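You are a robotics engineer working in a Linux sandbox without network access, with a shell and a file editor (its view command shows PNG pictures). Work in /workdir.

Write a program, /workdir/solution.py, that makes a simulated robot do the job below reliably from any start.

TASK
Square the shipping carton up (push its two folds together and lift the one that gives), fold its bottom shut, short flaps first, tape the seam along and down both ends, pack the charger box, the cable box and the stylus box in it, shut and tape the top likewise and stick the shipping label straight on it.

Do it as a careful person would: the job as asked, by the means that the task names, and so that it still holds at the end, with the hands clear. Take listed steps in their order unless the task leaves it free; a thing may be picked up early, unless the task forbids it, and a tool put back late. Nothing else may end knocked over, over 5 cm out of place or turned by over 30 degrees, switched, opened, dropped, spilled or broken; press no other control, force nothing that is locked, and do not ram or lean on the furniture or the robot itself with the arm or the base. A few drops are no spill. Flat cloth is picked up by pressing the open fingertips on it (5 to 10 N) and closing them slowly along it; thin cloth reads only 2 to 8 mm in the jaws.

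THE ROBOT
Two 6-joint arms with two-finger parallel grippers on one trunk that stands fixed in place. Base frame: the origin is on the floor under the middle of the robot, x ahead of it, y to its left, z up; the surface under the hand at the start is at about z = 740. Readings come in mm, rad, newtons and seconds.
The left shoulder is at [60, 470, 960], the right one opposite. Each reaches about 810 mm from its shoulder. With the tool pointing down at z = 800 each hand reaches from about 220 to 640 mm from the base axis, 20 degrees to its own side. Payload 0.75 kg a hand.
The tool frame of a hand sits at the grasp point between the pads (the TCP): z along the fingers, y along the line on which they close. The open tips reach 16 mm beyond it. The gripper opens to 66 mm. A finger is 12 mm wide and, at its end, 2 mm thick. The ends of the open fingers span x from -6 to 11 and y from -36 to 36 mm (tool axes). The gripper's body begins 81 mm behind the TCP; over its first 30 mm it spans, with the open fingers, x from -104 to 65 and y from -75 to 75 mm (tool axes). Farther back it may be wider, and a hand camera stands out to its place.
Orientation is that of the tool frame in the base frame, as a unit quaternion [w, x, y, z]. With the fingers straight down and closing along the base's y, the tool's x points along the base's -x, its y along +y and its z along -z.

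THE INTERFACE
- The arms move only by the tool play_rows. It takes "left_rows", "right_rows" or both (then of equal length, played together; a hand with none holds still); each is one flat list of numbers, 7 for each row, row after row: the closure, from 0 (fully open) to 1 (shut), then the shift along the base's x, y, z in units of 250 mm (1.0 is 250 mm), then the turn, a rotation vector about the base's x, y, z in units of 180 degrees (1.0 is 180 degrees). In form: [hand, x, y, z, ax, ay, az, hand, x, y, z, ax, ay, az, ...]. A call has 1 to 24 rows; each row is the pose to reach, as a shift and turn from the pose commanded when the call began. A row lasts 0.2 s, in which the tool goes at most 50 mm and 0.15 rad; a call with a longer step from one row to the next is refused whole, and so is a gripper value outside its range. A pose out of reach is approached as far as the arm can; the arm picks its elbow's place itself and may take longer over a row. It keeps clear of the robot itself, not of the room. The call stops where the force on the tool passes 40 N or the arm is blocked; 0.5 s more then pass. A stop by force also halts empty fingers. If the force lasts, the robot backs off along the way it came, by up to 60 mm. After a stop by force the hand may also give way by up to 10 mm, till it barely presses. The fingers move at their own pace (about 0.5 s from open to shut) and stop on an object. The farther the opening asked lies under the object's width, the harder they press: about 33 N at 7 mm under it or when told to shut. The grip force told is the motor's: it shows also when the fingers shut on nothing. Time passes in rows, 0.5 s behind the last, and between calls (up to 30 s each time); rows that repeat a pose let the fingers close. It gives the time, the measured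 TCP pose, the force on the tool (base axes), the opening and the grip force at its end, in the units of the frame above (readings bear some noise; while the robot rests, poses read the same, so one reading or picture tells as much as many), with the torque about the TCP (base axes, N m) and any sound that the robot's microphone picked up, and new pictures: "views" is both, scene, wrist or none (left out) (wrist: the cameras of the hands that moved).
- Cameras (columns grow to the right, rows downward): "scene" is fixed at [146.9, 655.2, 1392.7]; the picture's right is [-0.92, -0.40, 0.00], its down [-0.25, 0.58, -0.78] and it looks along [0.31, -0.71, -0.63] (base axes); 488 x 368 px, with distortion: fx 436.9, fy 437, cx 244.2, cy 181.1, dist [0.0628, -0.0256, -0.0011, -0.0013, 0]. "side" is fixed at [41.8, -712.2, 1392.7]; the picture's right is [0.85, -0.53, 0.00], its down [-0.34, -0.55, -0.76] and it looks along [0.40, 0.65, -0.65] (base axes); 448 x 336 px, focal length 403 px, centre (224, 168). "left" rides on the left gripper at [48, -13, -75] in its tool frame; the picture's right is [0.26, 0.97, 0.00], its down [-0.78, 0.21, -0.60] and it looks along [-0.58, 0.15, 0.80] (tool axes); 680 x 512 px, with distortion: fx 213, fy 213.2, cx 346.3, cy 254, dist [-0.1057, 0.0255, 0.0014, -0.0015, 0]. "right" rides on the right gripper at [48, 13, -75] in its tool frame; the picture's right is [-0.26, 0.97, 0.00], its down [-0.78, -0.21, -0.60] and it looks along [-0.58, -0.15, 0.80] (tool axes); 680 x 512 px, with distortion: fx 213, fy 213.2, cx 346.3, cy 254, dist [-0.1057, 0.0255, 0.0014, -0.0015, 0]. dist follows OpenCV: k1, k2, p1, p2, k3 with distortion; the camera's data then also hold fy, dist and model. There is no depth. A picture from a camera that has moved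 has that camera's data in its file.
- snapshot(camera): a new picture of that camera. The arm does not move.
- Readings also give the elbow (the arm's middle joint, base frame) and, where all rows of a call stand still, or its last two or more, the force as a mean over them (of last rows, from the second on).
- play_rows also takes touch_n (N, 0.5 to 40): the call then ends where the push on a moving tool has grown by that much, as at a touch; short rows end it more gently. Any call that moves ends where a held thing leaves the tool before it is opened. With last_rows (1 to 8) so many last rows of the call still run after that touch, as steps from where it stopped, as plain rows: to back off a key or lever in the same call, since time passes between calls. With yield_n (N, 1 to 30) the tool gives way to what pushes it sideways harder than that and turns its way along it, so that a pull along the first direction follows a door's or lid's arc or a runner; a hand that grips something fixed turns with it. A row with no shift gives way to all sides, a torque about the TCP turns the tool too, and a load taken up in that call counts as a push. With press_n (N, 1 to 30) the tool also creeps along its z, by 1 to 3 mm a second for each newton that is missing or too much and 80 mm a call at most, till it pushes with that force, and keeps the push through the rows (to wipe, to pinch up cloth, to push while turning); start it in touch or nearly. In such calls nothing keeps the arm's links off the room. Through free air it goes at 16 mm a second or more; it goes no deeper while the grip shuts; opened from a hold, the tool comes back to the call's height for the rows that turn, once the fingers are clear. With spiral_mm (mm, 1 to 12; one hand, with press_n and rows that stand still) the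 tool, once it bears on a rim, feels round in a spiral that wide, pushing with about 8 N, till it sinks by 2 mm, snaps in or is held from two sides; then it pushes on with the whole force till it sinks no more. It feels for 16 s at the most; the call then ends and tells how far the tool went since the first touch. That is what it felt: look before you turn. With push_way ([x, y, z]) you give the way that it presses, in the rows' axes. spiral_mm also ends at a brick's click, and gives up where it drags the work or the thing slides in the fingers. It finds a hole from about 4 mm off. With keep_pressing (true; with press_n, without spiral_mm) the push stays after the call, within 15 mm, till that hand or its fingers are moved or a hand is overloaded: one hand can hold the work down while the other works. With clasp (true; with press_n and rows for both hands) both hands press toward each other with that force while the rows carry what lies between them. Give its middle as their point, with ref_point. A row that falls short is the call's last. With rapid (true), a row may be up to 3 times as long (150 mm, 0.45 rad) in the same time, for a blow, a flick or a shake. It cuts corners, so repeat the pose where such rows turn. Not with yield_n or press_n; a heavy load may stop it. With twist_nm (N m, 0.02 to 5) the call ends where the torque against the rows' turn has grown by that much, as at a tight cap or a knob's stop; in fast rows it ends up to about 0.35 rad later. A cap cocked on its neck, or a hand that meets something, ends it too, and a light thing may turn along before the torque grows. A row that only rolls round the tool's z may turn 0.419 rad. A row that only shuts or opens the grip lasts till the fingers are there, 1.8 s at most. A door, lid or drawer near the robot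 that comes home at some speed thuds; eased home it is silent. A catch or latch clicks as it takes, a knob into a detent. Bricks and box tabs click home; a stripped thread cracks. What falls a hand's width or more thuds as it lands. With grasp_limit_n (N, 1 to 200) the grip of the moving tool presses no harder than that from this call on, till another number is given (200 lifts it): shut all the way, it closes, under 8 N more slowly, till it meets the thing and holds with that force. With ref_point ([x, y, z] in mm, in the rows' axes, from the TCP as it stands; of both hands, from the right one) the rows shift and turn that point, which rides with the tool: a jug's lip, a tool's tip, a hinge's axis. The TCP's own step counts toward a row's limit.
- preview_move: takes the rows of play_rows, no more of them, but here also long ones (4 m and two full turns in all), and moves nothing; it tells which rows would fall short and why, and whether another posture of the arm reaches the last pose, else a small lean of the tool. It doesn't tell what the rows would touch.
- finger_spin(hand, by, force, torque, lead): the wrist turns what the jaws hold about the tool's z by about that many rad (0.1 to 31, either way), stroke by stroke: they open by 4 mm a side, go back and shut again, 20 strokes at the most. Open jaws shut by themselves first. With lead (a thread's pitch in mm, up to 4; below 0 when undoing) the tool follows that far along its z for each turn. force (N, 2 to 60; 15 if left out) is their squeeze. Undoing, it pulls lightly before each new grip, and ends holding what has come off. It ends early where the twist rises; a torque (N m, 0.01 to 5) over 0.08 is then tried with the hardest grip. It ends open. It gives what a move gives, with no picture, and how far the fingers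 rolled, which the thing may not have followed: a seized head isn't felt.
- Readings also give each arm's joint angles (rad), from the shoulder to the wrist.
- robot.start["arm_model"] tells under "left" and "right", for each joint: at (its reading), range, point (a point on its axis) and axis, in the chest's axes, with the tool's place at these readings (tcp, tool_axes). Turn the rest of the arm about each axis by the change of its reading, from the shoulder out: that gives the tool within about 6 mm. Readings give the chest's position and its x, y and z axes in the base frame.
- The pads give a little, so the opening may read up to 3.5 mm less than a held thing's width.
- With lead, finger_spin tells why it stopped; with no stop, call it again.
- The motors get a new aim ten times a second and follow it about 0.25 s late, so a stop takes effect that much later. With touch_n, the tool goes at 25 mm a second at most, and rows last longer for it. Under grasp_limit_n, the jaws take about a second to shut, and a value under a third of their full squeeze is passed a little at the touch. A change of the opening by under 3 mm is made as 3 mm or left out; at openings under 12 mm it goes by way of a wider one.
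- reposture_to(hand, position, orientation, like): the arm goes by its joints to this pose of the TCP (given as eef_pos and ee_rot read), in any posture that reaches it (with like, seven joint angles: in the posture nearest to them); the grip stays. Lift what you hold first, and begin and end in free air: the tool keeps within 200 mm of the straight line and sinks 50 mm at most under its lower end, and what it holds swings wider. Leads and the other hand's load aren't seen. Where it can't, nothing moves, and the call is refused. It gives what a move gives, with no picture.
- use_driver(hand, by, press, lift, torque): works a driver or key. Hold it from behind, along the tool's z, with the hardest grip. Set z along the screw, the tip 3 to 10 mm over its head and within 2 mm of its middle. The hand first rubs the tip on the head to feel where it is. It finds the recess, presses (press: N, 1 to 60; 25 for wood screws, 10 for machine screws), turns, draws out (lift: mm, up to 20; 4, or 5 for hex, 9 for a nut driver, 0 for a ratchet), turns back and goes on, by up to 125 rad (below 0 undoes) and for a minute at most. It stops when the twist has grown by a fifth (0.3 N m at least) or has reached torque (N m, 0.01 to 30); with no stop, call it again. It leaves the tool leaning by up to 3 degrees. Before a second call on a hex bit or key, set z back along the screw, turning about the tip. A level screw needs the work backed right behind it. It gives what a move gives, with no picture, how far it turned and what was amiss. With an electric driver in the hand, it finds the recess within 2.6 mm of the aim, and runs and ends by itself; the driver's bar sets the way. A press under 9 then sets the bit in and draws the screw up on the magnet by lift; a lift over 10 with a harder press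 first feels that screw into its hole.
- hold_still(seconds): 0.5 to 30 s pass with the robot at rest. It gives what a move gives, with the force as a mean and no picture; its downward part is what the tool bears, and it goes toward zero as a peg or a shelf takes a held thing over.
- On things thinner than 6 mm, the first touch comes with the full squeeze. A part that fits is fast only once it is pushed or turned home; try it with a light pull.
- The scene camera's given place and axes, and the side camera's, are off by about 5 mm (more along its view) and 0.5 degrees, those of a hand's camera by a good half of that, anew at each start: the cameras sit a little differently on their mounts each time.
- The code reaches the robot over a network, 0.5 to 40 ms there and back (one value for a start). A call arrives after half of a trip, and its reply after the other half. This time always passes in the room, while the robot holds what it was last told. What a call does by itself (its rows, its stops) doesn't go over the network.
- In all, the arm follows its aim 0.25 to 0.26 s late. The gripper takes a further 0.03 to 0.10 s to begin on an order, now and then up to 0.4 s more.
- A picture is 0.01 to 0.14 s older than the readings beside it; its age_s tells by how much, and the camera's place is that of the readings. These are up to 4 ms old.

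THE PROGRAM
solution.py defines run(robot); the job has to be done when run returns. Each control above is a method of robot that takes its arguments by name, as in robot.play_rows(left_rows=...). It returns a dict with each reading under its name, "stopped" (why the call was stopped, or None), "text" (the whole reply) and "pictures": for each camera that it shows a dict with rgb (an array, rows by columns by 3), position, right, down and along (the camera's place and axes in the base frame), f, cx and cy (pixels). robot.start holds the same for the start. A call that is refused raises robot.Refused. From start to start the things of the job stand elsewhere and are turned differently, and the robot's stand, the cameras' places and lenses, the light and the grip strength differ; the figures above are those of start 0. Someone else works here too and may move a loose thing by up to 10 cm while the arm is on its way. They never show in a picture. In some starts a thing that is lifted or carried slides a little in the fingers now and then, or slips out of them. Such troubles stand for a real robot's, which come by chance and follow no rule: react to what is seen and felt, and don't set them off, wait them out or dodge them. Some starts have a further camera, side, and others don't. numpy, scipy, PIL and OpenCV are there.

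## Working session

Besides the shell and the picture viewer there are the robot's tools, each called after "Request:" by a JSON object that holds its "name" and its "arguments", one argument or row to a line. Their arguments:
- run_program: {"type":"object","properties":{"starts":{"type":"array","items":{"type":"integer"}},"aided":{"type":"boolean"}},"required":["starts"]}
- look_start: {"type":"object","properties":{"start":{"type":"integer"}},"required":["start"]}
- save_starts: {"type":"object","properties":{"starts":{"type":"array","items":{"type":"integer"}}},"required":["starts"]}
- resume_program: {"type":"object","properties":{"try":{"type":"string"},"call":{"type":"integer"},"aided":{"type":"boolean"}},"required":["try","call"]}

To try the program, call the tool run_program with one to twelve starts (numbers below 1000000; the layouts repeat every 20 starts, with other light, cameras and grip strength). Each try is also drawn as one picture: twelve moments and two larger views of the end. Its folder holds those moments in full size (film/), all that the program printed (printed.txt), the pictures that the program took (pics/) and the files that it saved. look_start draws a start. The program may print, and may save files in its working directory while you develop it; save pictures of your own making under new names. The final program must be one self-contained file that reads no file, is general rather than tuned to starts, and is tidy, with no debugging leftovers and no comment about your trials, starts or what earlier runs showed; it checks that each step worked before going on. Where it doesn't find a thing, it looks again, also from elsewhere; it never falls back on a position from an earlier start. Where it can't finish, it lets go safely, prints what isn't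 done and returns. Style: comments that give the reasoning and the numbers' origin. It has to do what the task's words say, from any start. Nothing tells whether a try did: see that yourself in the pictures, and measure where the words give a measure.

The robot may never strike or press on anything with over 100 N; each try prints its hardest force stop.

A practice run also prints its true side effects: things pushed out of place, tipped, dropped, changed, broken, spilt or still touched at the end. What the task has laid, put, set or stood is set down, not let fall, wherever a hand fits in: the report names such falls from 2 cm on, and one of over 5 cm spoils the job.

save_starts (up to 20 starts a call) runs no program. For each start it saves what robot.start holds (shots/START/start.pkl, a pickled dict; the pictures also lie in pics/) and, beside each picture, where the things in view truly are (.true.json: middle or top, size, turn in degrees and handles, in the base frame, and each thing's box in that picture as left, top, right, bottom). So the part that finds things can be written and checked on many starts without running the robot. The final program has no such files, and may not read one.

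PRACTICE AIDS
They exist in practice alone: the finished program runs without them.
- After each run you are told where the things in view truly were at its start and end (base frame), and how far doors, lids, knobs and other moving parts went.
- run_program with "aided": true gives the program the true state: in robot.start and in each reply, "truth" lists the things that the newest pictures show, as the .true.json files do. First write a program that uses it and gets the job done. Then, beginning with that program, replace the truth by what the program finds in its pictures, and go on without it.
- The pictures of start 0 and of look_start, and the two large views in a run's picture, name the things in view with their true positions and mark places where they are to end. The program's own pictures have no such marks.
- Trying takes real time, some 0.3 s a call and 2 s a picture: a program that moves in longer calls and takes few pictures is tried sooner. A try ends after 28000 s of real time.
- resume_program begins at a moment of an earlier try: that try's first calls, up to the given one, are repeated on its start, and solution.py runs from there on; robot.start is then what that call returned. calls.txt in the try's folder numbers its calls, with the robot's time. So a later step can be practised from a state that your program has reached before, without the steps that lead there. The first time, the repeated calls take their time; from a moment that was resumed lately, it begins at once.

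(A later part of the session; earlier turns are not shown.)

```bash
cd /workdir && cat src/10_geom.py src/20_motion.py
```

```text
import itertools

import numpy as np
import cv2
from scipy import ndimage, optimize
from scipy.spatial.transform import Rotation

HANDS = ("left", "right")
TABLE = 740.0                   # height of the table top (task sheet)
EX, EY, EZ = np.eye(3)


class Failed(Exception):
    """A step did not work and cannot be put right."""


# ------------------------------------------------------------------ geometry
# Poses are 4 x 4 matrices in mm; angles in the task's steps are in degrees.

def vec(*a):
    return np.array(a, float)


def unit(v):
    return np.asarray(v, float) / np.linalg.norm(v)


def pose(p=(0, 0, 0), rot=None):
    t = np.eye(4)
    t[:3, 3] = p
    if rot is not None:
        t[:3, :3] = rot
    return t


def shift(x, y, z):
    return pose((x, y, z))


def rot_of(v):
    return cv2.Rodrigues(np.asarray(v, float))[0]


def rotvec(rot):
    return Rotation.from_matrix(rot[:3, :3]).as_rotvec()


def turn(axis, degrees, about=(0, 0, 0)):
    rot = rot_of(unit(axis) * np.radians(degrees))
    return pose(np.asarray(about, float) - rot @ about, rot)


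def inv(t):
    return pose(-t[:3, :3].T @ t[:3, 3], t[:3, :3].T)


def at(t, points):
    return np.asarray(points, float) @ t[:3, :3].T + t[:3, 3]


def moved(t, d):
    return pose(t[:3, 3] + d, t[:3, :3])


def aim(p, z, y):
    """Tool pose at p with the fingers along z, closing as nearly along y as can be."""
    z = unit(z)
    y = unit(y - z * np.dot(y, z))
    return pose(p, np.column_stack([np.cross(y, z), y, z]))


def flat_pose(x, y, yaw, z=TABLE):
    return shift(x, y, z) @ turn(EZ, yaw)


def yaw_of(t):
    return np.degrees(np.arctan2(t[1, 0], t[0, 0]))


def wrap(degrees, period=360.0):
    return (degrees + period / 2) % period - period / 2


def gap(a, b):
    """Distance in mm and angle in rad between two poses."""
    cos = (np.sum(a[:3, :3] * b[:3, :3]) - 1) / 2
    return np.linalg.norm(a[:3, 3] - b[:3, 3]), np.arccos(np.clip(cos, -1, 1))


def blend(a, b, s):
    step = rot_of(s * rotvec(b[:3, :3] @ a[:3, :3].T))
    return pose(a[:3, 3] + s * (b[:3, 3] - a[:3, 3]), step @ a[:3, :3])


def nudged(t, d):
    """The pose shifted by d[:3] and turned about its own origin by the rotation vector d[3:]."""
    return pose(t[:3, 3] + d[:3], rot_of(d[3:6]) @ t[:3, :3])


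def offset(a, b):
    """The six numbers that nudge a into b."""
    return np.r_[b[:3, 3] - a[:3, 3], rotvec(b[:3, :3] @ a[:3, :3].T)]


# ---------------------------------------------------------------- kinematics
# Link lengths and joint ranges as robot.start["arm_model"] gives them; its third joint is fixed.

SIDE = {"left": -1, "right": 1}
UPPER_OUT, UPPER, FOREARM, HAND = 60.0, 300.0, 300.0, 199.7
# Two ranges are cut short: the elbow stays out of the room behind the robot, and bent, since near the
# stretched arm the joints' friction reads as 40 N on the tool.
LIMITS = np.array([[-3.054, 3.054], [-0.9, 1.221], [0.6, 3.106],
                   [-3.054, 3.054], [-1.832, 2.199], [-3.054, 3.054]])
TOOL_AXES = np.array([[0, 0, 1.0], [0, 1, 0], [-1, 0, 0]])


def tipped(p, heading, dip, roll=0, tip=(4, 0, 16)):
    """Tool pose that has its point tip at p; at roll 0 the jaws are level and the camera is underneath."""
    return pose(p) @ turn(EZ, heading) @ turn(EY, dip) @ pose(rot=TOOL_AXES) @ turn(EZ, roll) @ pose(-vec(*tip))


def shoulder(hand):
    return vec(60, -470 * SIDE[hand], 960)


def spin(axis, a):
    c, s = np.cos(a), np.sin(a)
    return np.array([[[1, 0, 0], [0, c, -s], [0, s, c]], [[c, 0, s], [0, 1, 0], [-s, 0, c]],
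                     [[c, -s, 0], [s, c, 0], [0, 0, 1]]][axis])


def chain(hand, q):
    """Tool pose, the six joint axes and a point on each."""
    s, top = SIDE[hand], shoulder(hand)
    waist = spin(2, s * q[0])
    elbow = top + waist @ spin(1, q[1]) @ (UPPER_OUT, 0, UPPER)
    fore = waist @ spin(1, q[1] + q[2] - np.pi / 2)
    wrist = elbow + FOREARM * fore[:, 0]
    rolled = fore @ spin(0, s * q[3])
    last = rolled @ spin(1, q[4]) @ spin(0, s * q[5])
    axes = np.array([s * EZ, waist[:, 1], waist[:, 1], s * fore[:, 0], rolled[:, 1], s * last[:, 0]])
    points = np.array([top, top, elbow, wrist, wrist, wrist])
    return pose(wrist + HAND * last[:, 0], last @ TOOL_AXES), axes, points


def forward(hand, q):
    return chain(hand, q)[0]


def jacobian(hand, q):
    tool, axes, points = chain(hand, q)
    return np.vstack([np.cross(axes, tool[:3, 3] - points).T, axes.T])


def inverse(hand, tool, flip=False):
    """Joint angles with the elbow up; beyond reach the elbow's angle comes out under its limit."""
    s = SIDE[hand]
    w = tool[:3, 3] - HAND * tool[:3, 2] - shoulder(hand)
    heading, out = np.arctan2(w[1], w[0]), np.hypot(w[0], w[1])
    upper, crook = np.hypot(UPPER_OUT, UPPER), np.arctan2(UPPER_OUT, UPPER)
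    cos = (w @ w - upper ** 2 - FOREARM ** 2) / (2 * upper * FOREARM)
    bend = np.arccos(np.clip(cos, -1, 1))
    lift = np.arctan2(out, w[2]) - crook - np.arctan2(FOREARM * np.sin(bend), upper + FOREARM * np.cos(bend))
    elbow = bend + crook if cos <= 1 else 1 - cos
    m = (spin(2, heading) @ spin(1, lift + bend + crook - np.pi / 2)).T @ tool[:3, :3] @ TOOL_AXES.T
    f = -1 if flip else 1
    return vec(s * heading, lift, elbow, s * np.arctan2(f * m[1, 0], -f * m[2, 0]),
               f * np.arccos(np.clip(m[0, 0], -1, 1)), s * np.arctan2(f * m[0, 1], f * m[0, 2]))


# ----------------------------------------------------------------------- arms
# The readings come from the motors. What truly holds differs from them by a fixed offset in each
# joint and a shift of the arm's foot, and the hand's camera sits a little off its place. All poses
# in the task's steps are true ones; Arm converts.

ROW_UNITS = vec(250, 250, 250, np.pi, np.pi, np.pi)
STICTION = vec(3, 10, 7.5, 4, 4, 3) / 1000       # rad that each joint trails its command, measured
SAG = vec(0, 67, 15, 85, 85, 0) / 1e6            # rad for each mm of lever, measured


class Arm:
    def __init__(self, hand):
        self.hand = hand
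        self.error = np.zeros(15)     # joint offsets (6), shift of the foot (3), camera mount (6)
        self.friction = STICTION
        self.opening = 66.0
        self.load = np.zeros((0, 4))  # balls round what the hand holds, in the tool frame

    def read(self, reply):
        w, x, y, z = reply[self.hand + "_ee_rot"]
        self.reading = pose(reply[self.hand + "_eef_pos"], Rotation.from_quat([x, y, z, w]).as_matrix())
        self.joints = np.array(reply[self.hand + "_joint angles"])[[0, 1, 3, 4, 5, 6]]
        self.force = np.array(reply[self.hand + "_force"])
        self.width = reply[self.hand + "_opening"]

    def forget(self):
        """At the start and after a stop the rows count from the command that holds the arm where it is."""
        self.q, self.way = self.joints, np.zeros(6)
        self.sent = self.command(self.q)

    def true(self, q, error=None):
        error = self.error if error is None else error
        return moved(forward(self.hand, q + error[:6]), error[6:9])

    @property
    def tool(self):
        """Where the tool truly is."""
        return self.true(self.joints) @ inv(forward(self.hand, self.joints)) @ self.reading

    @property
    def goal(self):
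        """Where the tool was last told to be."""
        return self.true(self.q)

    def solve(self, tool, flip):
        return inverse(self.hand, moved(tool, -self.error[6:9]), flip) - self.error[:6]

    def trace(self, poses, q):
        """Joint angles along the poses, going on from q; angles run on past their limits."""
        path = []
        for tool in poses:
            both = [self.solve(tool, flip) for flip in (False, True)]
            both = [q + wrap(b - q, 2 * np.pi) for b in both]
            q = min(both, key=lambda b: np.abs(b - q).sum())
            path.append(q)

    def command(self, q, blocked=False, trim=0):
        """The pose to ask for so that the joints, which trail and sag, come to q; blocked ones do not turn."""
        if not blocked:
            self.way = np.clip(self.way + (q - self.q) / 0.002, -1, 1)
        self.q = q
        # Sag and the shoulder's friction grow with the lever (mm) of the weight beyond each joint.
        tool, axes, points = chain(self.hand, q)
        middles = np.tile((points[3] + tool[:3, 3]) / 2, (6, 1))
        middles[1] = 0.35 * points[2] + 0.4 * points[3] + 0.25 * tool[:3, 3]
        lever = (np.cross(middles - points, -EZ) * axes).sum(1)
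        self.friction = STICTION + vec(0, 23e-6, 0, 0, 0, 0) * np.abs(lever)
        return forward(self.hand, q + self.way * self.friction - SAG * lever + trim)

    def balls(self, q, opening=None):
        """Balls (x, y, z, radius) that cover the arm, its hand and its load."""
        half = (self.opening if opening is None else opening) / 2
        tool, _, points = chain(self.hand, q + self.error[:6])
        fingers = [(x, s * (half + y), z, r) for s in (-1, 1) for x, y, z, r in FINGER]
        local = np.vstack([fingers, BODY, (48, 13 * SIDE[self.hand], -80, 21), self.load])
        links = [points[3] + s * (points[2] - points[3]) for s in np.linspace(0, 1, 7)] + [(points[1] + points[2]) / 2]
        centres = np.vstack([at(tool, local[:, :3]), links]) + self.error[6:9]
        return np.c_[centres, np.r_[local[:, 3], 40, 40, 42, 42, 42, 45, 55, 55]]


# The gripper as balls in the tool frame, from the task sheet and from the hands' views of each other.
FINGER = [(2, 1, 12, 4), (3, 3, 0, 7), (5, 7, -18, 12), (8, 12, -42, 20), (6, 14, -68, 22)]
BODY = [(-5, y, -100, 26) for y in (-56, -28, 0, 28, 56)] + [
    (-55, 0, -108, 28), (-82, 0, -108, 27), (0, 0, -135, 40), (0, 0, -170, 40)]


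def block(frame, size, centre=(0, 0, 0)):
    """An obstacle: the inverse of its pose and half its size."""
    return inv(frame @ pose(centre)), np.asarray(size, float) / 2


def clearance(balls, blocks, others=None):
    """The least gap between the balls and the blocks or the other balls."""
    frames, halves = np.array([b[0] for b in blocks]), np.array([b[1] for b in blocks])
    out = np.abs(balls[:, :3] @ frames[:, :3, :3].transpose(0, 2, 1) + frames[:, None, :3, 3]) - halves[:, None]
    gaps = np.linalg.norm(np.maximum(out, 0), axis=2) + np.minimum(out.max(2), 0) - balls[:, 3]
    if others is None:
        return gaps.min()
    apart = np.linalg.norm(balls[:, None, :3] - others[:, :3], axis=2) - balls[:, 3:] - others[:, 3]
    return min(gaps.min(), apart.min())


def slack(path):
    """How far the joints stay from their limits, in rad."""
    return min((path - LIMITS[:, 0]).min(), (LIMITS[:, 1] - path).min())


def densify(waypoints, mm, rad):
    """Straight lines through the waypoints ({hand: poses}) in steps that all hands take together."""
    lists = list(waypoints.values())
    out = [[] for _ in lists]
    for i in range(1, len(lists[0])):
        steps = int(max(max(np.divide(gap(w[i - 1], w[i]), (mm, rad))) for w in lists)) + 1
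        for rows, w in zip(out, lists):
            rows += [blend(w[i - 1], w[i], (k + 1) / steps) for k in range(steps)]
    return dict(zip(waypoints, out))


def between(a, b, rad):
    steps = int(np.abs((b - a) * (2, 2, 1.5, 1, 1, 0.7)).max() / rad) + 1
    return [a + (b - a) * (k + 1) / steps for k in range(steps)]


def find_way(start, goal, free):
    """Joint waypoints from start to goal by two random trees that grow together (RRT-Connect)."""
    def open_line(a, b):
        return all(free(q) for q in between(a, b, 0.05))

    if open_line(start, goal):
        return [start, goal]
    random = np.random.default_rng(0)
    trees = [[[start]], [[goal]]]
    for round_ in range(1500):
        spread = vec(0.4, 0.5, 0.5, 0.6, 0.6, 0.6) * (0.5 + round_ / 150)
        target = start + (goal - start) * random.uniform(-0.1, 1.1) + random.normal(size=6) * spread
        target = np.clip(target, LIMITS[:, 0] + 0.1, LIMITS[:, 1] - 0.1)
        ends = []
        for tree in trees[::1 if round_ % 2 else -1]:
            branch = min(tree, key=lambda b: np.abs(b[-1] - target).sum())
            reached = list(itertools.takewhile(free, between(branch[-1], target, 0.05)))
            if not reached:
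                break
            tree.append(branch + [reached[-1]])
            ends.append(reached[-1])
            target = reached[-1]
        if len(ends) == 2 and np.allclose(*ends):
            way = trees[0][-1] + trees[1][-1][-2::-1]
            way = [start] + [q for a, b in zip(way, way[1:]) for q in between(a, b, 0.3)]
            short = [0]
            while short[-1] < len(way) - 1:
                short.append(next((k for k in range(len(way) - 1, short[-1] + 1, -1)
                                   if open_line(way[short[-1]], way[k])), short[-1] + 1))
            return [way[k] for k in short]
    raise Failed("no free way for the arm")


class Rig:
    """Both arms, and the things that they have to keep clear of."""

    def __init__(self, robot):
        self.robot = robot
        self.arms = {hand: Arm(hand) for hand in HANDS}
        self.take(robot.start)
        for arm in self.arms.values():
            arm.forget()
        # The robot's platform has its top at z = 833 and its front at x = 175.
        self.things = {"table": [block(shift(400, 0, TABLE - 100), (3000, 3000, 200))],
                       "robot": [block(shift(0, 0, 815), (350, 1240, 40))]
                       + [block(pose(shoulder(h)), (190, 190, 200), (0, 0, -60)) for h in HANDS]}

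    def take(self, reply):
        self.reply = reply
        for arm in self.arms.values():
            arm.read(reply)

    def other(self, hand):
        return self.arms[HANDS[hand == "left"]]

    def blocks(self, ignore=()):
        return [b for name, group in self.things.items() if name not in ignore for b in group]

    def room(self, hand, q, ignore=(), opening=None):
        """The gap between this arm at q and all else."""
        other = self.other(hand)
        return clearance(self.arms[hand].balls(q, opening)[:-2], self.blocks(ignore),
                         None if "arm" in ignore else other.balls(other.q))

    def play(self, paths, rest=0, blocked=False, **options):
        """Run joint paths of equal length. False if the robot stopped on the way."""
        return self.send({hand: [self.arms[hand].command(q, blocked) for q in paths[hand]] for hand in paths}, rest, **options)

    def send(self, commands, rest=0, **options):
        arms = [self.arms[hand] for hand in commands]
        rows = densify({arm.hand: [arm.sent] + commands[arm.hand] for arm in arms}, 48, 0.145)
        rows = {hand: poses + poses[-1:] * rest for hand, poses in rows.items()}
        for first in range(0, len(rows[arms[0].hand]), 24):
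            part = {a.hand + "_rows": [float(x) for t in rows[a.hand][first:first + 24]
                                       for x in (1 - a.opening / 66, *offset(a.sent, t) / ROW_UNITS)] for a in arms}
            self.take(self.robot.play_rows(**part, **options))
            if self.reply["stopped"]:
                for arm in self.arms.values():
                    arm.forget()
                return False
            if "out of reach" in self.reply["text"]:
                # The call has ended at a pose that is not told; a move to where it is makes it known.
                for arm in arms:
                    self.reposture(arm.hand, arm.joints)
                return False
            for arm in arms:
                arm.sent = rows[arm.hand][first:first + 24][-1]
        return True

    def line(self, waypoints, speed=100, rest=0, **options):
        """Straight lines through true poses ({hand: pose or poses}), at about this speed in mm/s."""
        waypoints = {hand: [self.arms[hand].goal] + list(np.reshape(w, (-1, 4, 4))) for hand, w in waypoints.items()}
        paths = {hand: self.arms[hand].trace(poses, self.arms[hand].q)
                 for hand, poses in densify(waypoints, speed / 5, min(speed / 1200, 0.12)).items()}
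        if min(slack(path) for path in paths.values()) < -0.01:
            raise Failed("a move lies out of the arm's reach")
        return self.play(paths, rest, **options)

    def settle(self, *hands, within=1.5, tries=3):
        """Take out what the joints still lack; only for hands that touch nothing."""
        for _ in range(tries):
            commands = {}
            for arm in (a for a in map(self.arms.get, hands) if gap(a.tool, a.goal)[0] > within):
                # Friction swallows small reversals, so a joint that went too far backs off and comes the same way again.
                q, lack = arm.q, arm.q - arm.trace([arm.tool], arm.q)[0]
                again = (np.abs(lack) > 0.001) & (lack * arm.way < np.abs(lack))
                back = arm.command(q - np.where(arm.way < 0, -0.005, 0.005) * again, trim=lack)
                commands[arm.hand] = [back] * 3 + [arm.command(q, trim=lack)]
            if not commands or not self.send(commands):
                return
            # Rows are relative, so counting from the plain command keeps the correction for later moves.
            for arm in map(self.arms.get, commands):
                arm.sent = arm.command(arm.q)

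    def insist(self, *hands):
        """Ask once more for what soft joints under load have not given."""
        arms = [self.arms[hand] for hand in hands]
        self.move({a.hand: moved(a.goal, np.clip(a.goal[:3, 3] - a.tool[:3, 3], -18, 18)) for a in arms}, 60)

    def grip(self, openings, rest=0, **options):
        for hand, opening in openings.items():
            self.arms[hand].opening = opening
        return self.play({hand: [self.arms[hand].q] for hand in openings}, rest, **options)

    def rate(self, hand, poses, ignore=(), opening=None, enough=15):
        """The better wrist posture for a run of poses: (merit, first joint angles, least gap)."""
        arm = self.arms[hand]
        poses = [poses[0]] + densify({hand: poses}, 25, 0.15)[hand]
        best = (-np.inf, None, -np.inf)
        for flip in (False, True):
            path = arm.trace(poses, arm.solve(poses[0], flip))
            spare = slack(path)
            if spare < 0.03 or np.abs(path[:, 4]).min() < 0.12:
                continue
            gap_ = min(self.room(hand, q, ignore, opening) for q in path)
            # A straight wrist swings round fast, so it costs merit, as do joints near their ends.
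            swing = np.abs(np.diff(path[:, 3])).max(initial=0)
            merit = (min(gap_, enough) + 30 * min(spare, 0.25) - 60 * max(swing - 0.25, 0)
                     - 0.5 * np.abs(path[0] - arm.q).sum() - 2 * max(np.abs(path[:, 3]).max() - 1.6, 0))
            best = max(best, (merit, path[0], gap_), key=lambda b: b[0])
        return best

    def best(self, hand, runs, ignore=(), opening=None, enough=15):
        """Of several runs of poses the best one's number, its first joint angles and its least gap."""
        rated = [self.rate(hand, run, ignore, opening, enough) for run in runs]
        k = max(range(len(runs)), key=lambda k: rated[k][0])
        return k, rated[k][1], rated[k][2]

    def approach(self, hand, runs, ignore=(), least=0, opening=None):
        """Go to where the best of the runs begins; gives its number."""
        k, q, gap_ = self.best(hand, runs, ignore, opening)
        print("   approach", hand, k, "of", len(runs), "gap %.0f" % gap_, q)
        if gap_ < least:
            raise Failed("the %s hand has no room" % hand)
        self.travel(hand, q)
        self.settle(hand)
        return k

    def move(self, waypoints, speed=100, rest=0, **options):
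        """A line that nothing should stop."""
        if not self.line(waypoints, speed, rest, **options):
            raise Failed("a move was stopped (%s)" % (self.reply["stopped"] or "out of reach"))

    def travel(self, hand, goal, ignore=(), margin=30):
        """Go to joint angles, or to a pose, round all that is known to stand in the way."""
        arm = self.arms[hand]
        if np.ndim(goal) == 2:
            goal = self.rate(hand, [goal], ignore)[1]
            if goal is None:
                raise Failed("a place lies out of the arm's reach")
        ends = [(arm.true(q), self.room(hand, q, ignore)) for q in (arm.q, goal)]

        def free(q):
            # The margin narrows toward an end that is itself close to something.
            tool = arm.true(q)
            need = min(margin, *(gap_ - 2 + 0.15 * gap(tool, end)[0] for end, gap_ in ends))
            return self.room(hand, q, ignore) >= need

        way = find_way(arm.q, goal, free)
        path = [q for a, b in zip(way, way[1:]) for q in between(a, b, 0.11)]
        # Poses do not tell the wrist which way to bend on from straight; there it goes by its joints.
        straight = ndimage.binary_dilation([abs(q[4]) < 0.15 for q in path])
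        for by_joints, run in itertools.groupby(zip(straight, path), key=lambda s: s[0]):
            run = [q for _, q in run]
            if not (all(self.reposture(hand, q) for q in run[::-6][::-1]) if by_joints else self.play({hand: run})):
                raise Failed("the %s arm did not get through" % hand)

    def reposture(self, hand, q):
        arm, tool = self.arms[hand], forward(hand, q)
        x, y, z, w = Rotation.from_matrix(tool[:3, :3]).as_quat()
        self.take(self.robot.reposture_to(hand=hand, position=tool[:3, 3].tolist(), orientation=[w, x, y, z],
                                          like=np.insert(q, 2, 0).tolist()))
        for stopped in self.arms.values() if self.reply["stopped"] else [arm]:
            stopped.forget()
        arm.sent = arm.reading
        return not self.reply["stopped"]
```

```bash
cd /workdir && cat src/30_view.py src/40_calibrate.py src/45_carton.py src/60_boxes.py
```

```text
# ------------------------------------------------------------------- pictures

class View:
    """A picture with its camera's lens and pose (x right, y down, z along)."""

    def __init__(self, picture):
        self.rgb = np.asarray(picture["rgb"], np.float32)
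        # Differences of logarithms depend neither on the brightness nor on the colour cast.
        self.log = np.log(cv2.GaussianBlur(self.rgb, (0, 0), 0.8) + 6)
        self.focal = vec(picture["f"], picture.get("fy", picture["f"]))
        self.centre = vec(picture["cx"], picture["cy"])
        self.dist = np.asarray(picture.get("dist", np.zeros(5)), float)
        u, _, v = np.linalg.svd(np.column_stack([picture["right"], picture["down"], picture["along"]]))
        self.camera = pose(picture["position"], u @ v)
        self.free = np.ones(self.rgb.shape[:2], np.uint8)

    def project(self, points, camera=None):
        """Pixels of points; far off the picture for those behind the lens or outside its field."""
        camera = self.camera if camera is None else camera
        c = (points - camera[:3, 3]) @ camera[:3, :3]
        depth = np.maximum(c[..., 2], 1.0)
        x, y = c[..., 0] / depth, c[..., 1] / depth
        r2 = x * x + y * y
        k1, k2, p1, p2 = self.dist[:4]
        scale = 1 + k1 * r2 + k2 * r2 * r2
        pixels = np.stack([x * scale + 2 * p1 * x * y + p2 * (r2 + 2 * x * x),
                           y * scale + p1 * (r2 + 2 * y * y) + 2 * p2 * x * y], -1) * self.focal + self.centre
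        pixels[(c[..., 2] <= 1) | (r2 > (6 if k2 > 0 else 1))] = -1000
        return pixels

    def rays(self, pixels):
        """Directions in the base frame that the pixels look along."""
        lens = np.array([[self.focal[0], 0, self.centre[0]], [0, self.focal[1], self.centre[1]], [0, 0, 1]])
        plain = cv2.undistortPointsIter(np.asarray(pixels, float).reshape(-1, 1, 2), lens, self.dist, None, None,
                                        (cv2.TERM_CRITERIA_COUNT, 30, 0))[:, 0]
        return np.c_[plain, np.ones(len(plain))] @ self.camera[:3, :3].T

    def on_plane(self, pixels, height):
        rays = self.rays(pixels)
        eye = self.camera[:3, 3]
        return eye + rays * ((height - eye[2]) / np.minimum(rays[:, 2], -1e-3))[:, None]

    def sample(self, image, pixels, border=0):
        flat = np.asarray(pixels, np.float32).reshape(-1, 2)
        padded = np.r_[flat, np.zeros((-len(flat) % 1024, 2), np.float32)].reshape(-1, 1024, 2)
        out = cv2.remap(image, padded, None, cv2.INTER_LINEAR, borderValue=border)
        return out.reshape((-1,) + image.shape[2:])[:len(flat)].reshape(pixels.shape[:-1] + image.shape[2:])

    def sees(self, pixels):
        return self.sample(self.free * 255, pixels) == 255

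    def hide(self, balls):
        """Mark what lies behind these balls as not seen."""
        height, width = self.free.shape
        grid = np.dstack(np.meshgrid(np.arange(1.5, width, 4), np.arange(1.5, height, 4)))
        hidden = behind(self.camera[:3, 3], self.rays(grid), balls).reshape(grid.shape[:2])
        self.free[np.kron(hidden, np.ones((4, 4)))[:height, :width] > 0] = 0

    def across(self, points, tangents, camera=None):
        """Pixels of points on edges, and the edges' normals there: outward where a face lies to the left."""
        pixels = self.project(points, camera)
        along = self.project(points + tangents, camera) - pixels
        along /= np.linalg.norm(along, axis=-1, keepdims=True) + 1e-9
        return pixels, np.stack([-along[..., 1], along[..., 0]], -1)

    def edges(self, image, points, tangents, reach, camera=None, signed=True, least=0.05):
        """The strongest step of the image within reach (pixels) across each edge point."""
        pixels, normals = self.across(points, tangents, camera)
        s = np.arange(-reach - 1.5, reach + 1.6, 0.5)
        grid = pixels[:, None] + normals[:, None] * s[:, None]
        sideways = normals[:, None, ::-1] * (1.5, -1.5)
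        profile = sum(self.sample(image, grid + k * sideways) for k in (-1, 0, 1)) / 3
        step, s = profile[:, :-4] - profile[:, 4:], s[2:-2]
        step = step if signed else np.linalg.norm(step.reshape(step.shape[:2] + (-1,)), axis=2)
        # Very strong steps count little more than clear ones, so that the nearer of two wins.
        k = np.argmax(np.minimum(step, 0.3 + 0.2 * step) * np.exp(-0.5 * (s / reach) ** 2), 1).clip(1, len(s) - 2)
        a, b, c = (step[np.arange(len(k)), k + d] for d in (-1, 0, 1))
        found = s[k] + 0.5 * np.clip((a - c) / (2 * (a - 2 * b + c) - 1e-9), -0.5, 0.5)
        seen = self.sees(grid).all(1)
        return pixels + normals * found[:, None], normals, seen & (b > least) & (b >= np.maximum(a, c)), seen


def behind(eye, rays, balls):
    """Which rays from the eye meet one of the balls (those round the eye itself apart)."""
    centres = balls[:, :3] - eye
    distance = np.linalg.norm(centres, axis=1)
    cos = np.sqrt(1 - np.minimum(balls[:, 3] / distance, 1) ** 2)
    outside = distance > balls[:, 3] + 5
    rays = rays / np.linalg.norm(rays, axis=1, keepdims=True)
    return (rays @ (centres / distance[:, None]).T > cos)[:, outside].any(1)


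def edge_points(segments, count):
    """Points spread over the segments, and the segments' directions at them."""
    segments = np.asarray(segments, float)
    s = np.linspace(0.07, 0.93, count)[:, None]
    points = segments[:, None, 0] * (1 - s) + segments[:, None, 1] * s
    along = segments[:, 1] - segments[:, 0]
    return points.reshape(-1, 3), np.repeat(along / np.linalg.norm(along, axis=1, keepdims=True), count, 0)


def placed_camera(view, arm, error=None):
    """The true pose of a hand's camera when it took the view."""
    error = arm.error if error is None else error
    told = inv(forward(arm.hand, view.joints)) @ view.told
    return arm.true(view.joints, error) @ nudged(told, error[9:])


def look(rig, hand):
    arm = rig.arms[hand]
    view = View(rig.robot.snapshot(camera=hand)["pictures"][hand])
    view.hand, view.told, view.joints = hand, view.camera, arm.joints
    view.camera = placed_camera(view, arm)
    view.hide(np.vstack([a.balls(a.joints, a.width) for a in rig.arms.values()]))
    return view


def viewpoints(rig, hand, target, distances, tilts, count=400):
    """Joint angles, found by chance, at which the hand points at the target from free air."""
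    arm, random, found = rig.arms[hand], np.random.default_rng(1), []
    for _ in range(count):
        z = (turn(EZ, random.uniform(0, 360)) @ turn(EX, random.uniform(*tilts)))[:3, :3] @ -EZ
        tool = aim(target - z * random.uniform(*distances), z, random.normal(size=3))
        for flip in (False, True):
            q = arm.solve(tool, flip)
            if slack(q) > 0.2 and abs(q[3]) < 1.5 and abs(q[5]) < 2.2 and abs(q[4]) > 0.25 and rig.room(hand, q) > 30:
                found.append(q)
    return found


# ---------------------------------------------------------------- calibration
# The flat carton is the pattern. Its frame: origin on the table under its middle, x toward the top
# flaps, y toward the left fold. It is 370 x 254 mm; the long flaps reach to 127, the short to 123.

def flat_outline():
    """The flat carton's upper edges, the card to their left; the first ten make the outline."""
    def top(x, y):
        return x, y, 12.5 if y < 35 else 11.5 - 0.03 * (y - 38)
    outline = [(127, -182, 127, 32), (123, 38, 123, 182), (53, -182, 127, -182), (123, 182, 53, 182)]
    slots = [(127, 32, 53, 32), (53, 38, 123, 38)]
    folds = [(-48, -185, 48, -185), (48, 185, -48, 185)]

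    def mirrored(lines):
        return lines + [(-c, d, -a, b) for a, b, c, d in lines]
    return [(top(a, b), top(c, d)) for a, b, c, d in mirrored(outline) + folds + mirrored(slots)]


def card_image(view):
    """Card is brighter than the wood, and yellower."""
    return 2 * view.log[..., 1] - view.log[..., 0]


def slopes(view, image, blur):
    smooth = cv2.GaussianBlur(image, (0, 0), blur)
    return np.dstack([cv2.Sobel(smooth, cv2.CV_32F, *d) / 8 * view.free for d in ((1, 0), (0, 1))])


def find_flat(view, x=(230, 600), y=(-480, -60), yaw=(-40, 50)):
    """The flat carton's pose that fits the view best, roughly."""
    slope = slopes(view, card_image(view), 3.5)
    points, tangents = edge_points(flat_outline()[:10], 5)
    spots = np.dstack(np.meshgrid(np.arange(*x, 8), np.arange(*y, 8), TABLE)[:3]).reshape(-1, 1, 3)
    best = (-np.inf, None)
    for angle in np.arange(*yaw, 3):
        turned = turn(EZ, angle)
        pixels, normals = view.across(spots + at(turned, points), at(turned, tangents))
        score = np.clip(-(view.sample(slope, pixels) * normals).sum(2), -0.01, 0.025).sum(1)
        best = max(best, (score.max(), pose(spots[score.argmax(), 0]) @ turned), key=lambda b: b[0])
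    return best[1]


def locate_camera(view, flat, degrees):
    """The camera's pose over the flat carton and its covariance; None if the edges do not fit."""
    points, tangents = edge_points(flat_outline(), 14)
    points, tangents = at(flat, points), tangents @ flat[:3, :3].T
    image = card_image(view)
    slope = slopes(view, image, 2.5)

    def score(d):
        pixels, normals = view.across(points[:140:2], tangents[:140:2], nudged(view.camera, d))
        return np.clip(-(view.sample(slope, pixels) * normals).sum(1), 0, 0.03).sum()

    steps = np.radians(np.arange(-degrees, degrees + 0.1, 1.5))
    d = max((vec(0, 0, 0, *w) for w in itertools.product(steps, repeat=3)), key=score)
    for reach in (12, 10, 7, 5, 3, 2.5):
        pixels, normals, good, seen = view.edges(image, points, tangents, reach, nudged(view.camera, d))
        good[140:] &= reach <= 5
        if good.sum() < 40:
            return None

        def misfit(d):
            return np.r_[((view.project(points, nudged(view.camera, d)) - pixels) * normals).sum(1)[good], d[:3] / 30]

        fit = optimize.least_squares(misfit, d, loss="soft_l1", f_scale=reach / 6, x_scale=[1] * 3 + [0.005] * 3)
        d = fit.x
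    if (np.abs(fit.fun) < 0.7).sum() < 0.65 * seen.sum():
        return None
    return inv(flat) @ nudged(view.camera, d), np.linalg.inv(fit.jac.T @ fit.jac)


# How large each error may be, from the task sheet: joints (rad), foot, camera place (mm) and axes.
ERROR_SIZE = np.r_[np.radians([0.5, 0.5, 0.5, 3, 3, 3]), 4, 4, 4, 2.5, 2.5, 2.5, np.radians([0.3] * 3)]


def adjust(rig, sightings, flat):
    """Fit the arms' errors and the carton's pose to the sightings; gives that pose and their misfits."""
    noise = np.diag(np.r_[[0.7] * 3, [0.002] * 3] ** 2)
    weights = [np.linalg.inv(np.linalg.cholesky(spread + noise)) for _, _, spread in sightings]

    def misfit(x):
        errors = dict(zip(HANDS, x[3:].reshape(2, -1) * ERROR_SIZE))
        return np.concatenate([weight @ offset(placed_camera(view, rig.arms[view.hand], errors[view.hand]),
                                               flat_pose(*x[:3]) @ seen)
                               for (view, seen, _), weight in zip(sightings, weights)] + [x[3:]])

    start = np.concatenate([flat[:2, 3], [yaw_of(flat)]] + [rig.arms[hand].error / ERROR_SIZE for hand in HANDS])
    fit = optimize.least_squares(misfit, start, loss="soft_l1", f_scale=2.5)
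    for hand, error in zip(HANDS, fit.x[3:].reshape(2, -1) * ERROR_SIZE):
        rig.arms[hand].error = error
    return flat_pose(*fit.x[:3]), np.linalg.norm(fit.fun[:6 * len(sightings)].reshape(-1, 6), axis=1)


def park(rig, hand):
    """High up on the hand's own side, out of the other's way."""
    rig.travel(hand, vec(0.35, -0.35, 1.75, 0, 1.65, 0.35))


def calibrate(rig):
    """Look at the flat carton from many postures. Gives its pose and the views."""
    views, sightings, flat = [], [], None
    rig.travel("right", aim((330, -270, 1090), (0.1, 0, -1), EY))
    park(rig, "left")
    for hand in ("right", "left"):
        arm = rig.arms[hand]
        if flat is None:
            flat = find_flat(look(rig, hand))
        choice = viewpoints(rig, hand, flat[:3, 3], (220, 420), (0, 60), 1500)
        visited, count = [], 0
        while count < 7 and len(visited) < 14 and choice:
            # Postures that differ most tell the joints' errors apart best.
            q = max(choice, key=lambda q: min((np.linalg.norm((q - v) * (2, 2, 2, 1, 1, 0.5)) for v in visited),
                                              default=-np.abs(q - arm.q).sum()))
            visited.append(q)
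            rig.travel(hand, q)
            views.append(look(rig, hand))
            sighting = locate_camera(views[-1], flat, 3 if count >= 2 else 9)
            if sighting is not None:
                count += 1
                sightings.append((views[-1],) + sighting)
                flat, misfits = adjust(rig, sightings, flat)
        park(rig, hand)
    print(len(views), np.round(misfits, 1))
    for view in views:
        view.camera = placed_camera(view, rig.arms[view.hand])
    return flat, views


# ----------------------------------------------------------------- the carton
# Its frame: origin in its middle, y along the seams toward its left end, z toward the flaps that
# are worked on. The sizes are measured on the flat carton; the walls are hinged at their inner faces.

LONG, WIDE, BOARD, FLAP = 220.0, 150.0, 3.5, 76.0
FAR, LEFT, NEAR, RIGHT = range(4)
RIM = (50.5, 47.0, 50.5, 47.0)          # the flaps' creases, from the middle
STANDING = RIM[FAR] + FLAP               # the middle's height while it stands on its open flaps
SPAN = (LONG, WIDE, LONG, WIDE)
UPPER_FLAPS, LOWER_FLAPS = 0, 1


class Carton:
    def __init__(self, frame, skew=0.0):
        self.frame = frame
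        self.skew = skew                 # degrees by which the end walls stand off square
        self.flaps = np.zeros((2, 4))    # degrees by which each flap is folded in

    def wall(self, side):
        """A wall's frame: origin in the middle of the board, x outward, z as the carton's."""
        s = np.radians(self.skew)
        place = (shift(0, LONG / 2, 0) @ turn(EZ, 90 + self.skew) if side % 2
                 else shift(WIDE / 2 * np.cos(s), WIDE / 2 * np.sin(s), 0))
        return self.frame @ turn(EZ, 180 * (side // 2)) @ place @ shift(BOARD / 2, 0, 0)

    def flap(self, side, end=UPPER_FLAPS, angle=None):
        """A flap's frame: origin in the middle of its crease, x out of its outer face, z toward its edge."""
        angle = self.flaps[end, side] if angle is None else angle
        return self.wall(side) @ turn(EX, 180 * end) @ shift(0, 0, RIM[side]) @ turn(EY, -angle)

    def panels(self):
        """Middle and size of each wall and flap."""
        return [(self.wall(k), (BOARD, SPAN[k], 2 * RIM[k])) for k in range(4)] + [
            (self.flap(k, end) @ shift(0, 0, FLAP / 2), (BOARD, SPAN[k] - 6, FLAP)) for end in (0, 1) for k in range(4)]

    def blocks(self):
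        return [block(*panel) for panel in self.panels()]


# ------------------------------------------------------------------ the boxes

CONTACT = (2, 0, 12)        # the fingers toe in, so they hold at this point of the tool frame
GENTLE, FIRM = 12, 200      # grip limits in N: for the light boxes, and none


def grasps(box, tilts=(0, 10, -10, 20, -20, 30, -30)):
    """Tool poses in the box's frame: from above across its width, the tips 13 mm down its sides."""
    return [shift(0, 0, box.size[2] / 2 - 9) @ turn(EY, tilt) @ aim((0, 0, 0), -EZ, s * EY) @ pose(-vec(*CONTACT))
            for tilt in tilts for s in (1, -1)]


def can_take(job, hand, box, frame):
    runs = [[moved(frame @ grasp, 90 * EZ), frame @ grasp] for grasp in grasps(box)]
    return job.rig.best(hand, runs, (box.name, "table", "arm"), box.size[1] + 14)[2] > 3


def free_spots(job, box, keep_out, near):
    """Places on the table with room for the box and the fingers, those nearest to a point first."""
    blocks = job.rig.blocks((box.name, "table")) + keep_out
    length, width, height = box.size
    balls = np.array([(x, 0, 0) for x in np.linspace(width - length, length - width, 5) / 2])
    spots = [flat_pose(x, y, yaw, TABLE + height / 2) for x in range(220, 600, 20) for y in range(-160, 440, 20)
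             for yaw in (0, 45, 90, 135)]
    for spot in sorted(spots, key=lambda s: np.linalg.norm(s[:2, 3] - near)):
        centres = at(spot, balls)
        if (min(centres[:, 0].min() - job.front, job.left_edge - centres[:, 1].max()) > width / 2 + 15
                and clearance(np.c_[centres, np.full(5, width / 2 + 25)], blocks) > 0):
            yield spot


def carry(job, hand, box, ends, height=95):
    """Take the box and set it down at the best of these frames. False if it was not where thought, or got lost."""
    rig, arm = job.rig, job.rig.arms[hand]
    ways = [(grasp, end) for grasp in grasps(box) for end in ends]

    def run(grasp, end):
        start, end = box.frame @ grasp, end @ grasp
        return [moved(start, 70 * EZ), start, moved(start, height * EZ),
                moved(end, (start[2, 3] + height - end[2, 3]) * EZ), end]

    rig.grip({hand: 66}, grasp_limit_n=FIRM)
    grasp, end = ways[rig.approach(hand, [run(*way) for way in ways], (box.name, "table"), -3, box.size[1] + 8)]
    before = box.frame
    if not sight_box(job, hand, box) or np.any(np.array(gap(before, box.frame)) > (15, 0.2)):
        return False
    above, start, lifted, over, _ = run(grasp, end)
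    rig.grip({hand: min(box.size[1] + 16, 66)})
    rig.move({hand: [above, moved(start, 25 * EZ)]})
    rig.settle(hand)
    rig.move({hand: start}, 60)
    rig.grip({hand: 0}, grasp_limit_n=GENTLE)
    held = (abs(arm.width - box.size[1] + 2) < 5 and rig.line({hand: [lifted, over]}, 150)
            and abs(arm.width - box.size[1] + 2) < 5)
    grasp = sight_held_box(job, hand, box, grasp) if held else None
    if grasp is None:
        rig.grip({hand: 66}, grasp_limit_n=FIRM)
        rig.move({hand: moved(arm.goal, max(lifted[2, 3] - arm.goal[2, 3], 0) * EZ)})
        return False
    rig.move({hand: [moved(end @ grasp, (over[2, 3] - (end @ grasp)[2, 3]) * EZ), moved(end @ grasp, 25 * EZ)]})
    rig.settle(hand)
    rig.line({hand: end @ grasp}, 50)
    rig.grip({hand: box.size[1] + 7}, grasp_limit_n=FIRM)
    rig.move({hand: over})
    job.put(box, flat_pose(*end[:2, 3], yaw_of(end), end[2, 3]))
    return True


def put_aside(job, hand, box, keep_out, near, next_hand):
    """Carry the box to a free spot at which the next hand can take it."""
    for count, spot in zip(range(150), free_spots(job, box, keep_out, near)):
        if all(can_take(job, h, box, spot) for h in {hand, next_hand}):
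            return carry(job, hand, box, [spot, spot @ turn(EZ, 180)])
    raise Failed("no free spot for the " + box.name)


def hand_over(job, hand, box):
    """Put the box where both hands reach."""
    return put_aside(job, hand, box, [], vec(job.front + 90, 20), HANDS[hand == "left"])


def clear_away(job, keep_out):
    """Move the boxes that lie in the zones of the work to the left part of the table."""
    for _ in range(12):
        in_way = [box for box in job.boxes.values() if clearance(box.balls(), keep_out) < 0]
        if not in_way:
            return
        # The leftmost first, so that the middle is free when one has to be handed over.
        box = max(in_way, key=lambda b: b.frame[1, 3])
        hand = "left" if can_take(job, "left", box, box.frame) else "right"
        park(job.rig, HANDS[hand == "left"])
        if not (put_aside(job, hand, box, keep_out, vec(job.front + 120, 260), hand) if hand == "left"
                else hand_over(job, hand, box)):
            find_box(job, box)
    raise Failed("the boxes are still in the way")


def packed_frames(job, box):
    """Where a box is let go. The stylus and cable boxes lie side by side and the charger box across both, which
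    leaves the short flaps room to swing. Off the middle the hand leans, to keep its body between the flaps."""
    floor = job.carton.frame @ shift(0, 0, -RIM[LEFT] + 4)
    if box.name == "charger box":
        return [floor @ shift(0, 0, BOXES["cable box"][2] + box.size[2] / 2) @ turn(EZ, yaw) for yaw in (0, 180)]
    side = -1 if box.name == "stylus box" else 1
    return [floor @ shift(26 * side, 0, box.size[2] / 2 + box.size[1] / 2 * np.sin(np.radians(lean)))
            @ turn(EY, -side * lean) @ turn(EZ, yaw) for lean in (8, 13) for yaw in (90, -90)]


def pack(job):
    for box in job.boxes.values():
        for _ in range(8):
            hand = "right" if can_take(job, "right", box, box.frame) else "left"
            park(job.rig, HANDS[hand == "left"])
            if hand == "right":
                sight_carton(job)
            if not (carry(job, hand, box, packed_frames(job, box), 205) if hand == "right" else hand_over(job, hand, box)):
                find_box(job, box)
            if job.holds(box):
                del job.rig.things[box.name]
                break
        else:
            raise Failed("the %s is not packed" % box.name)
```

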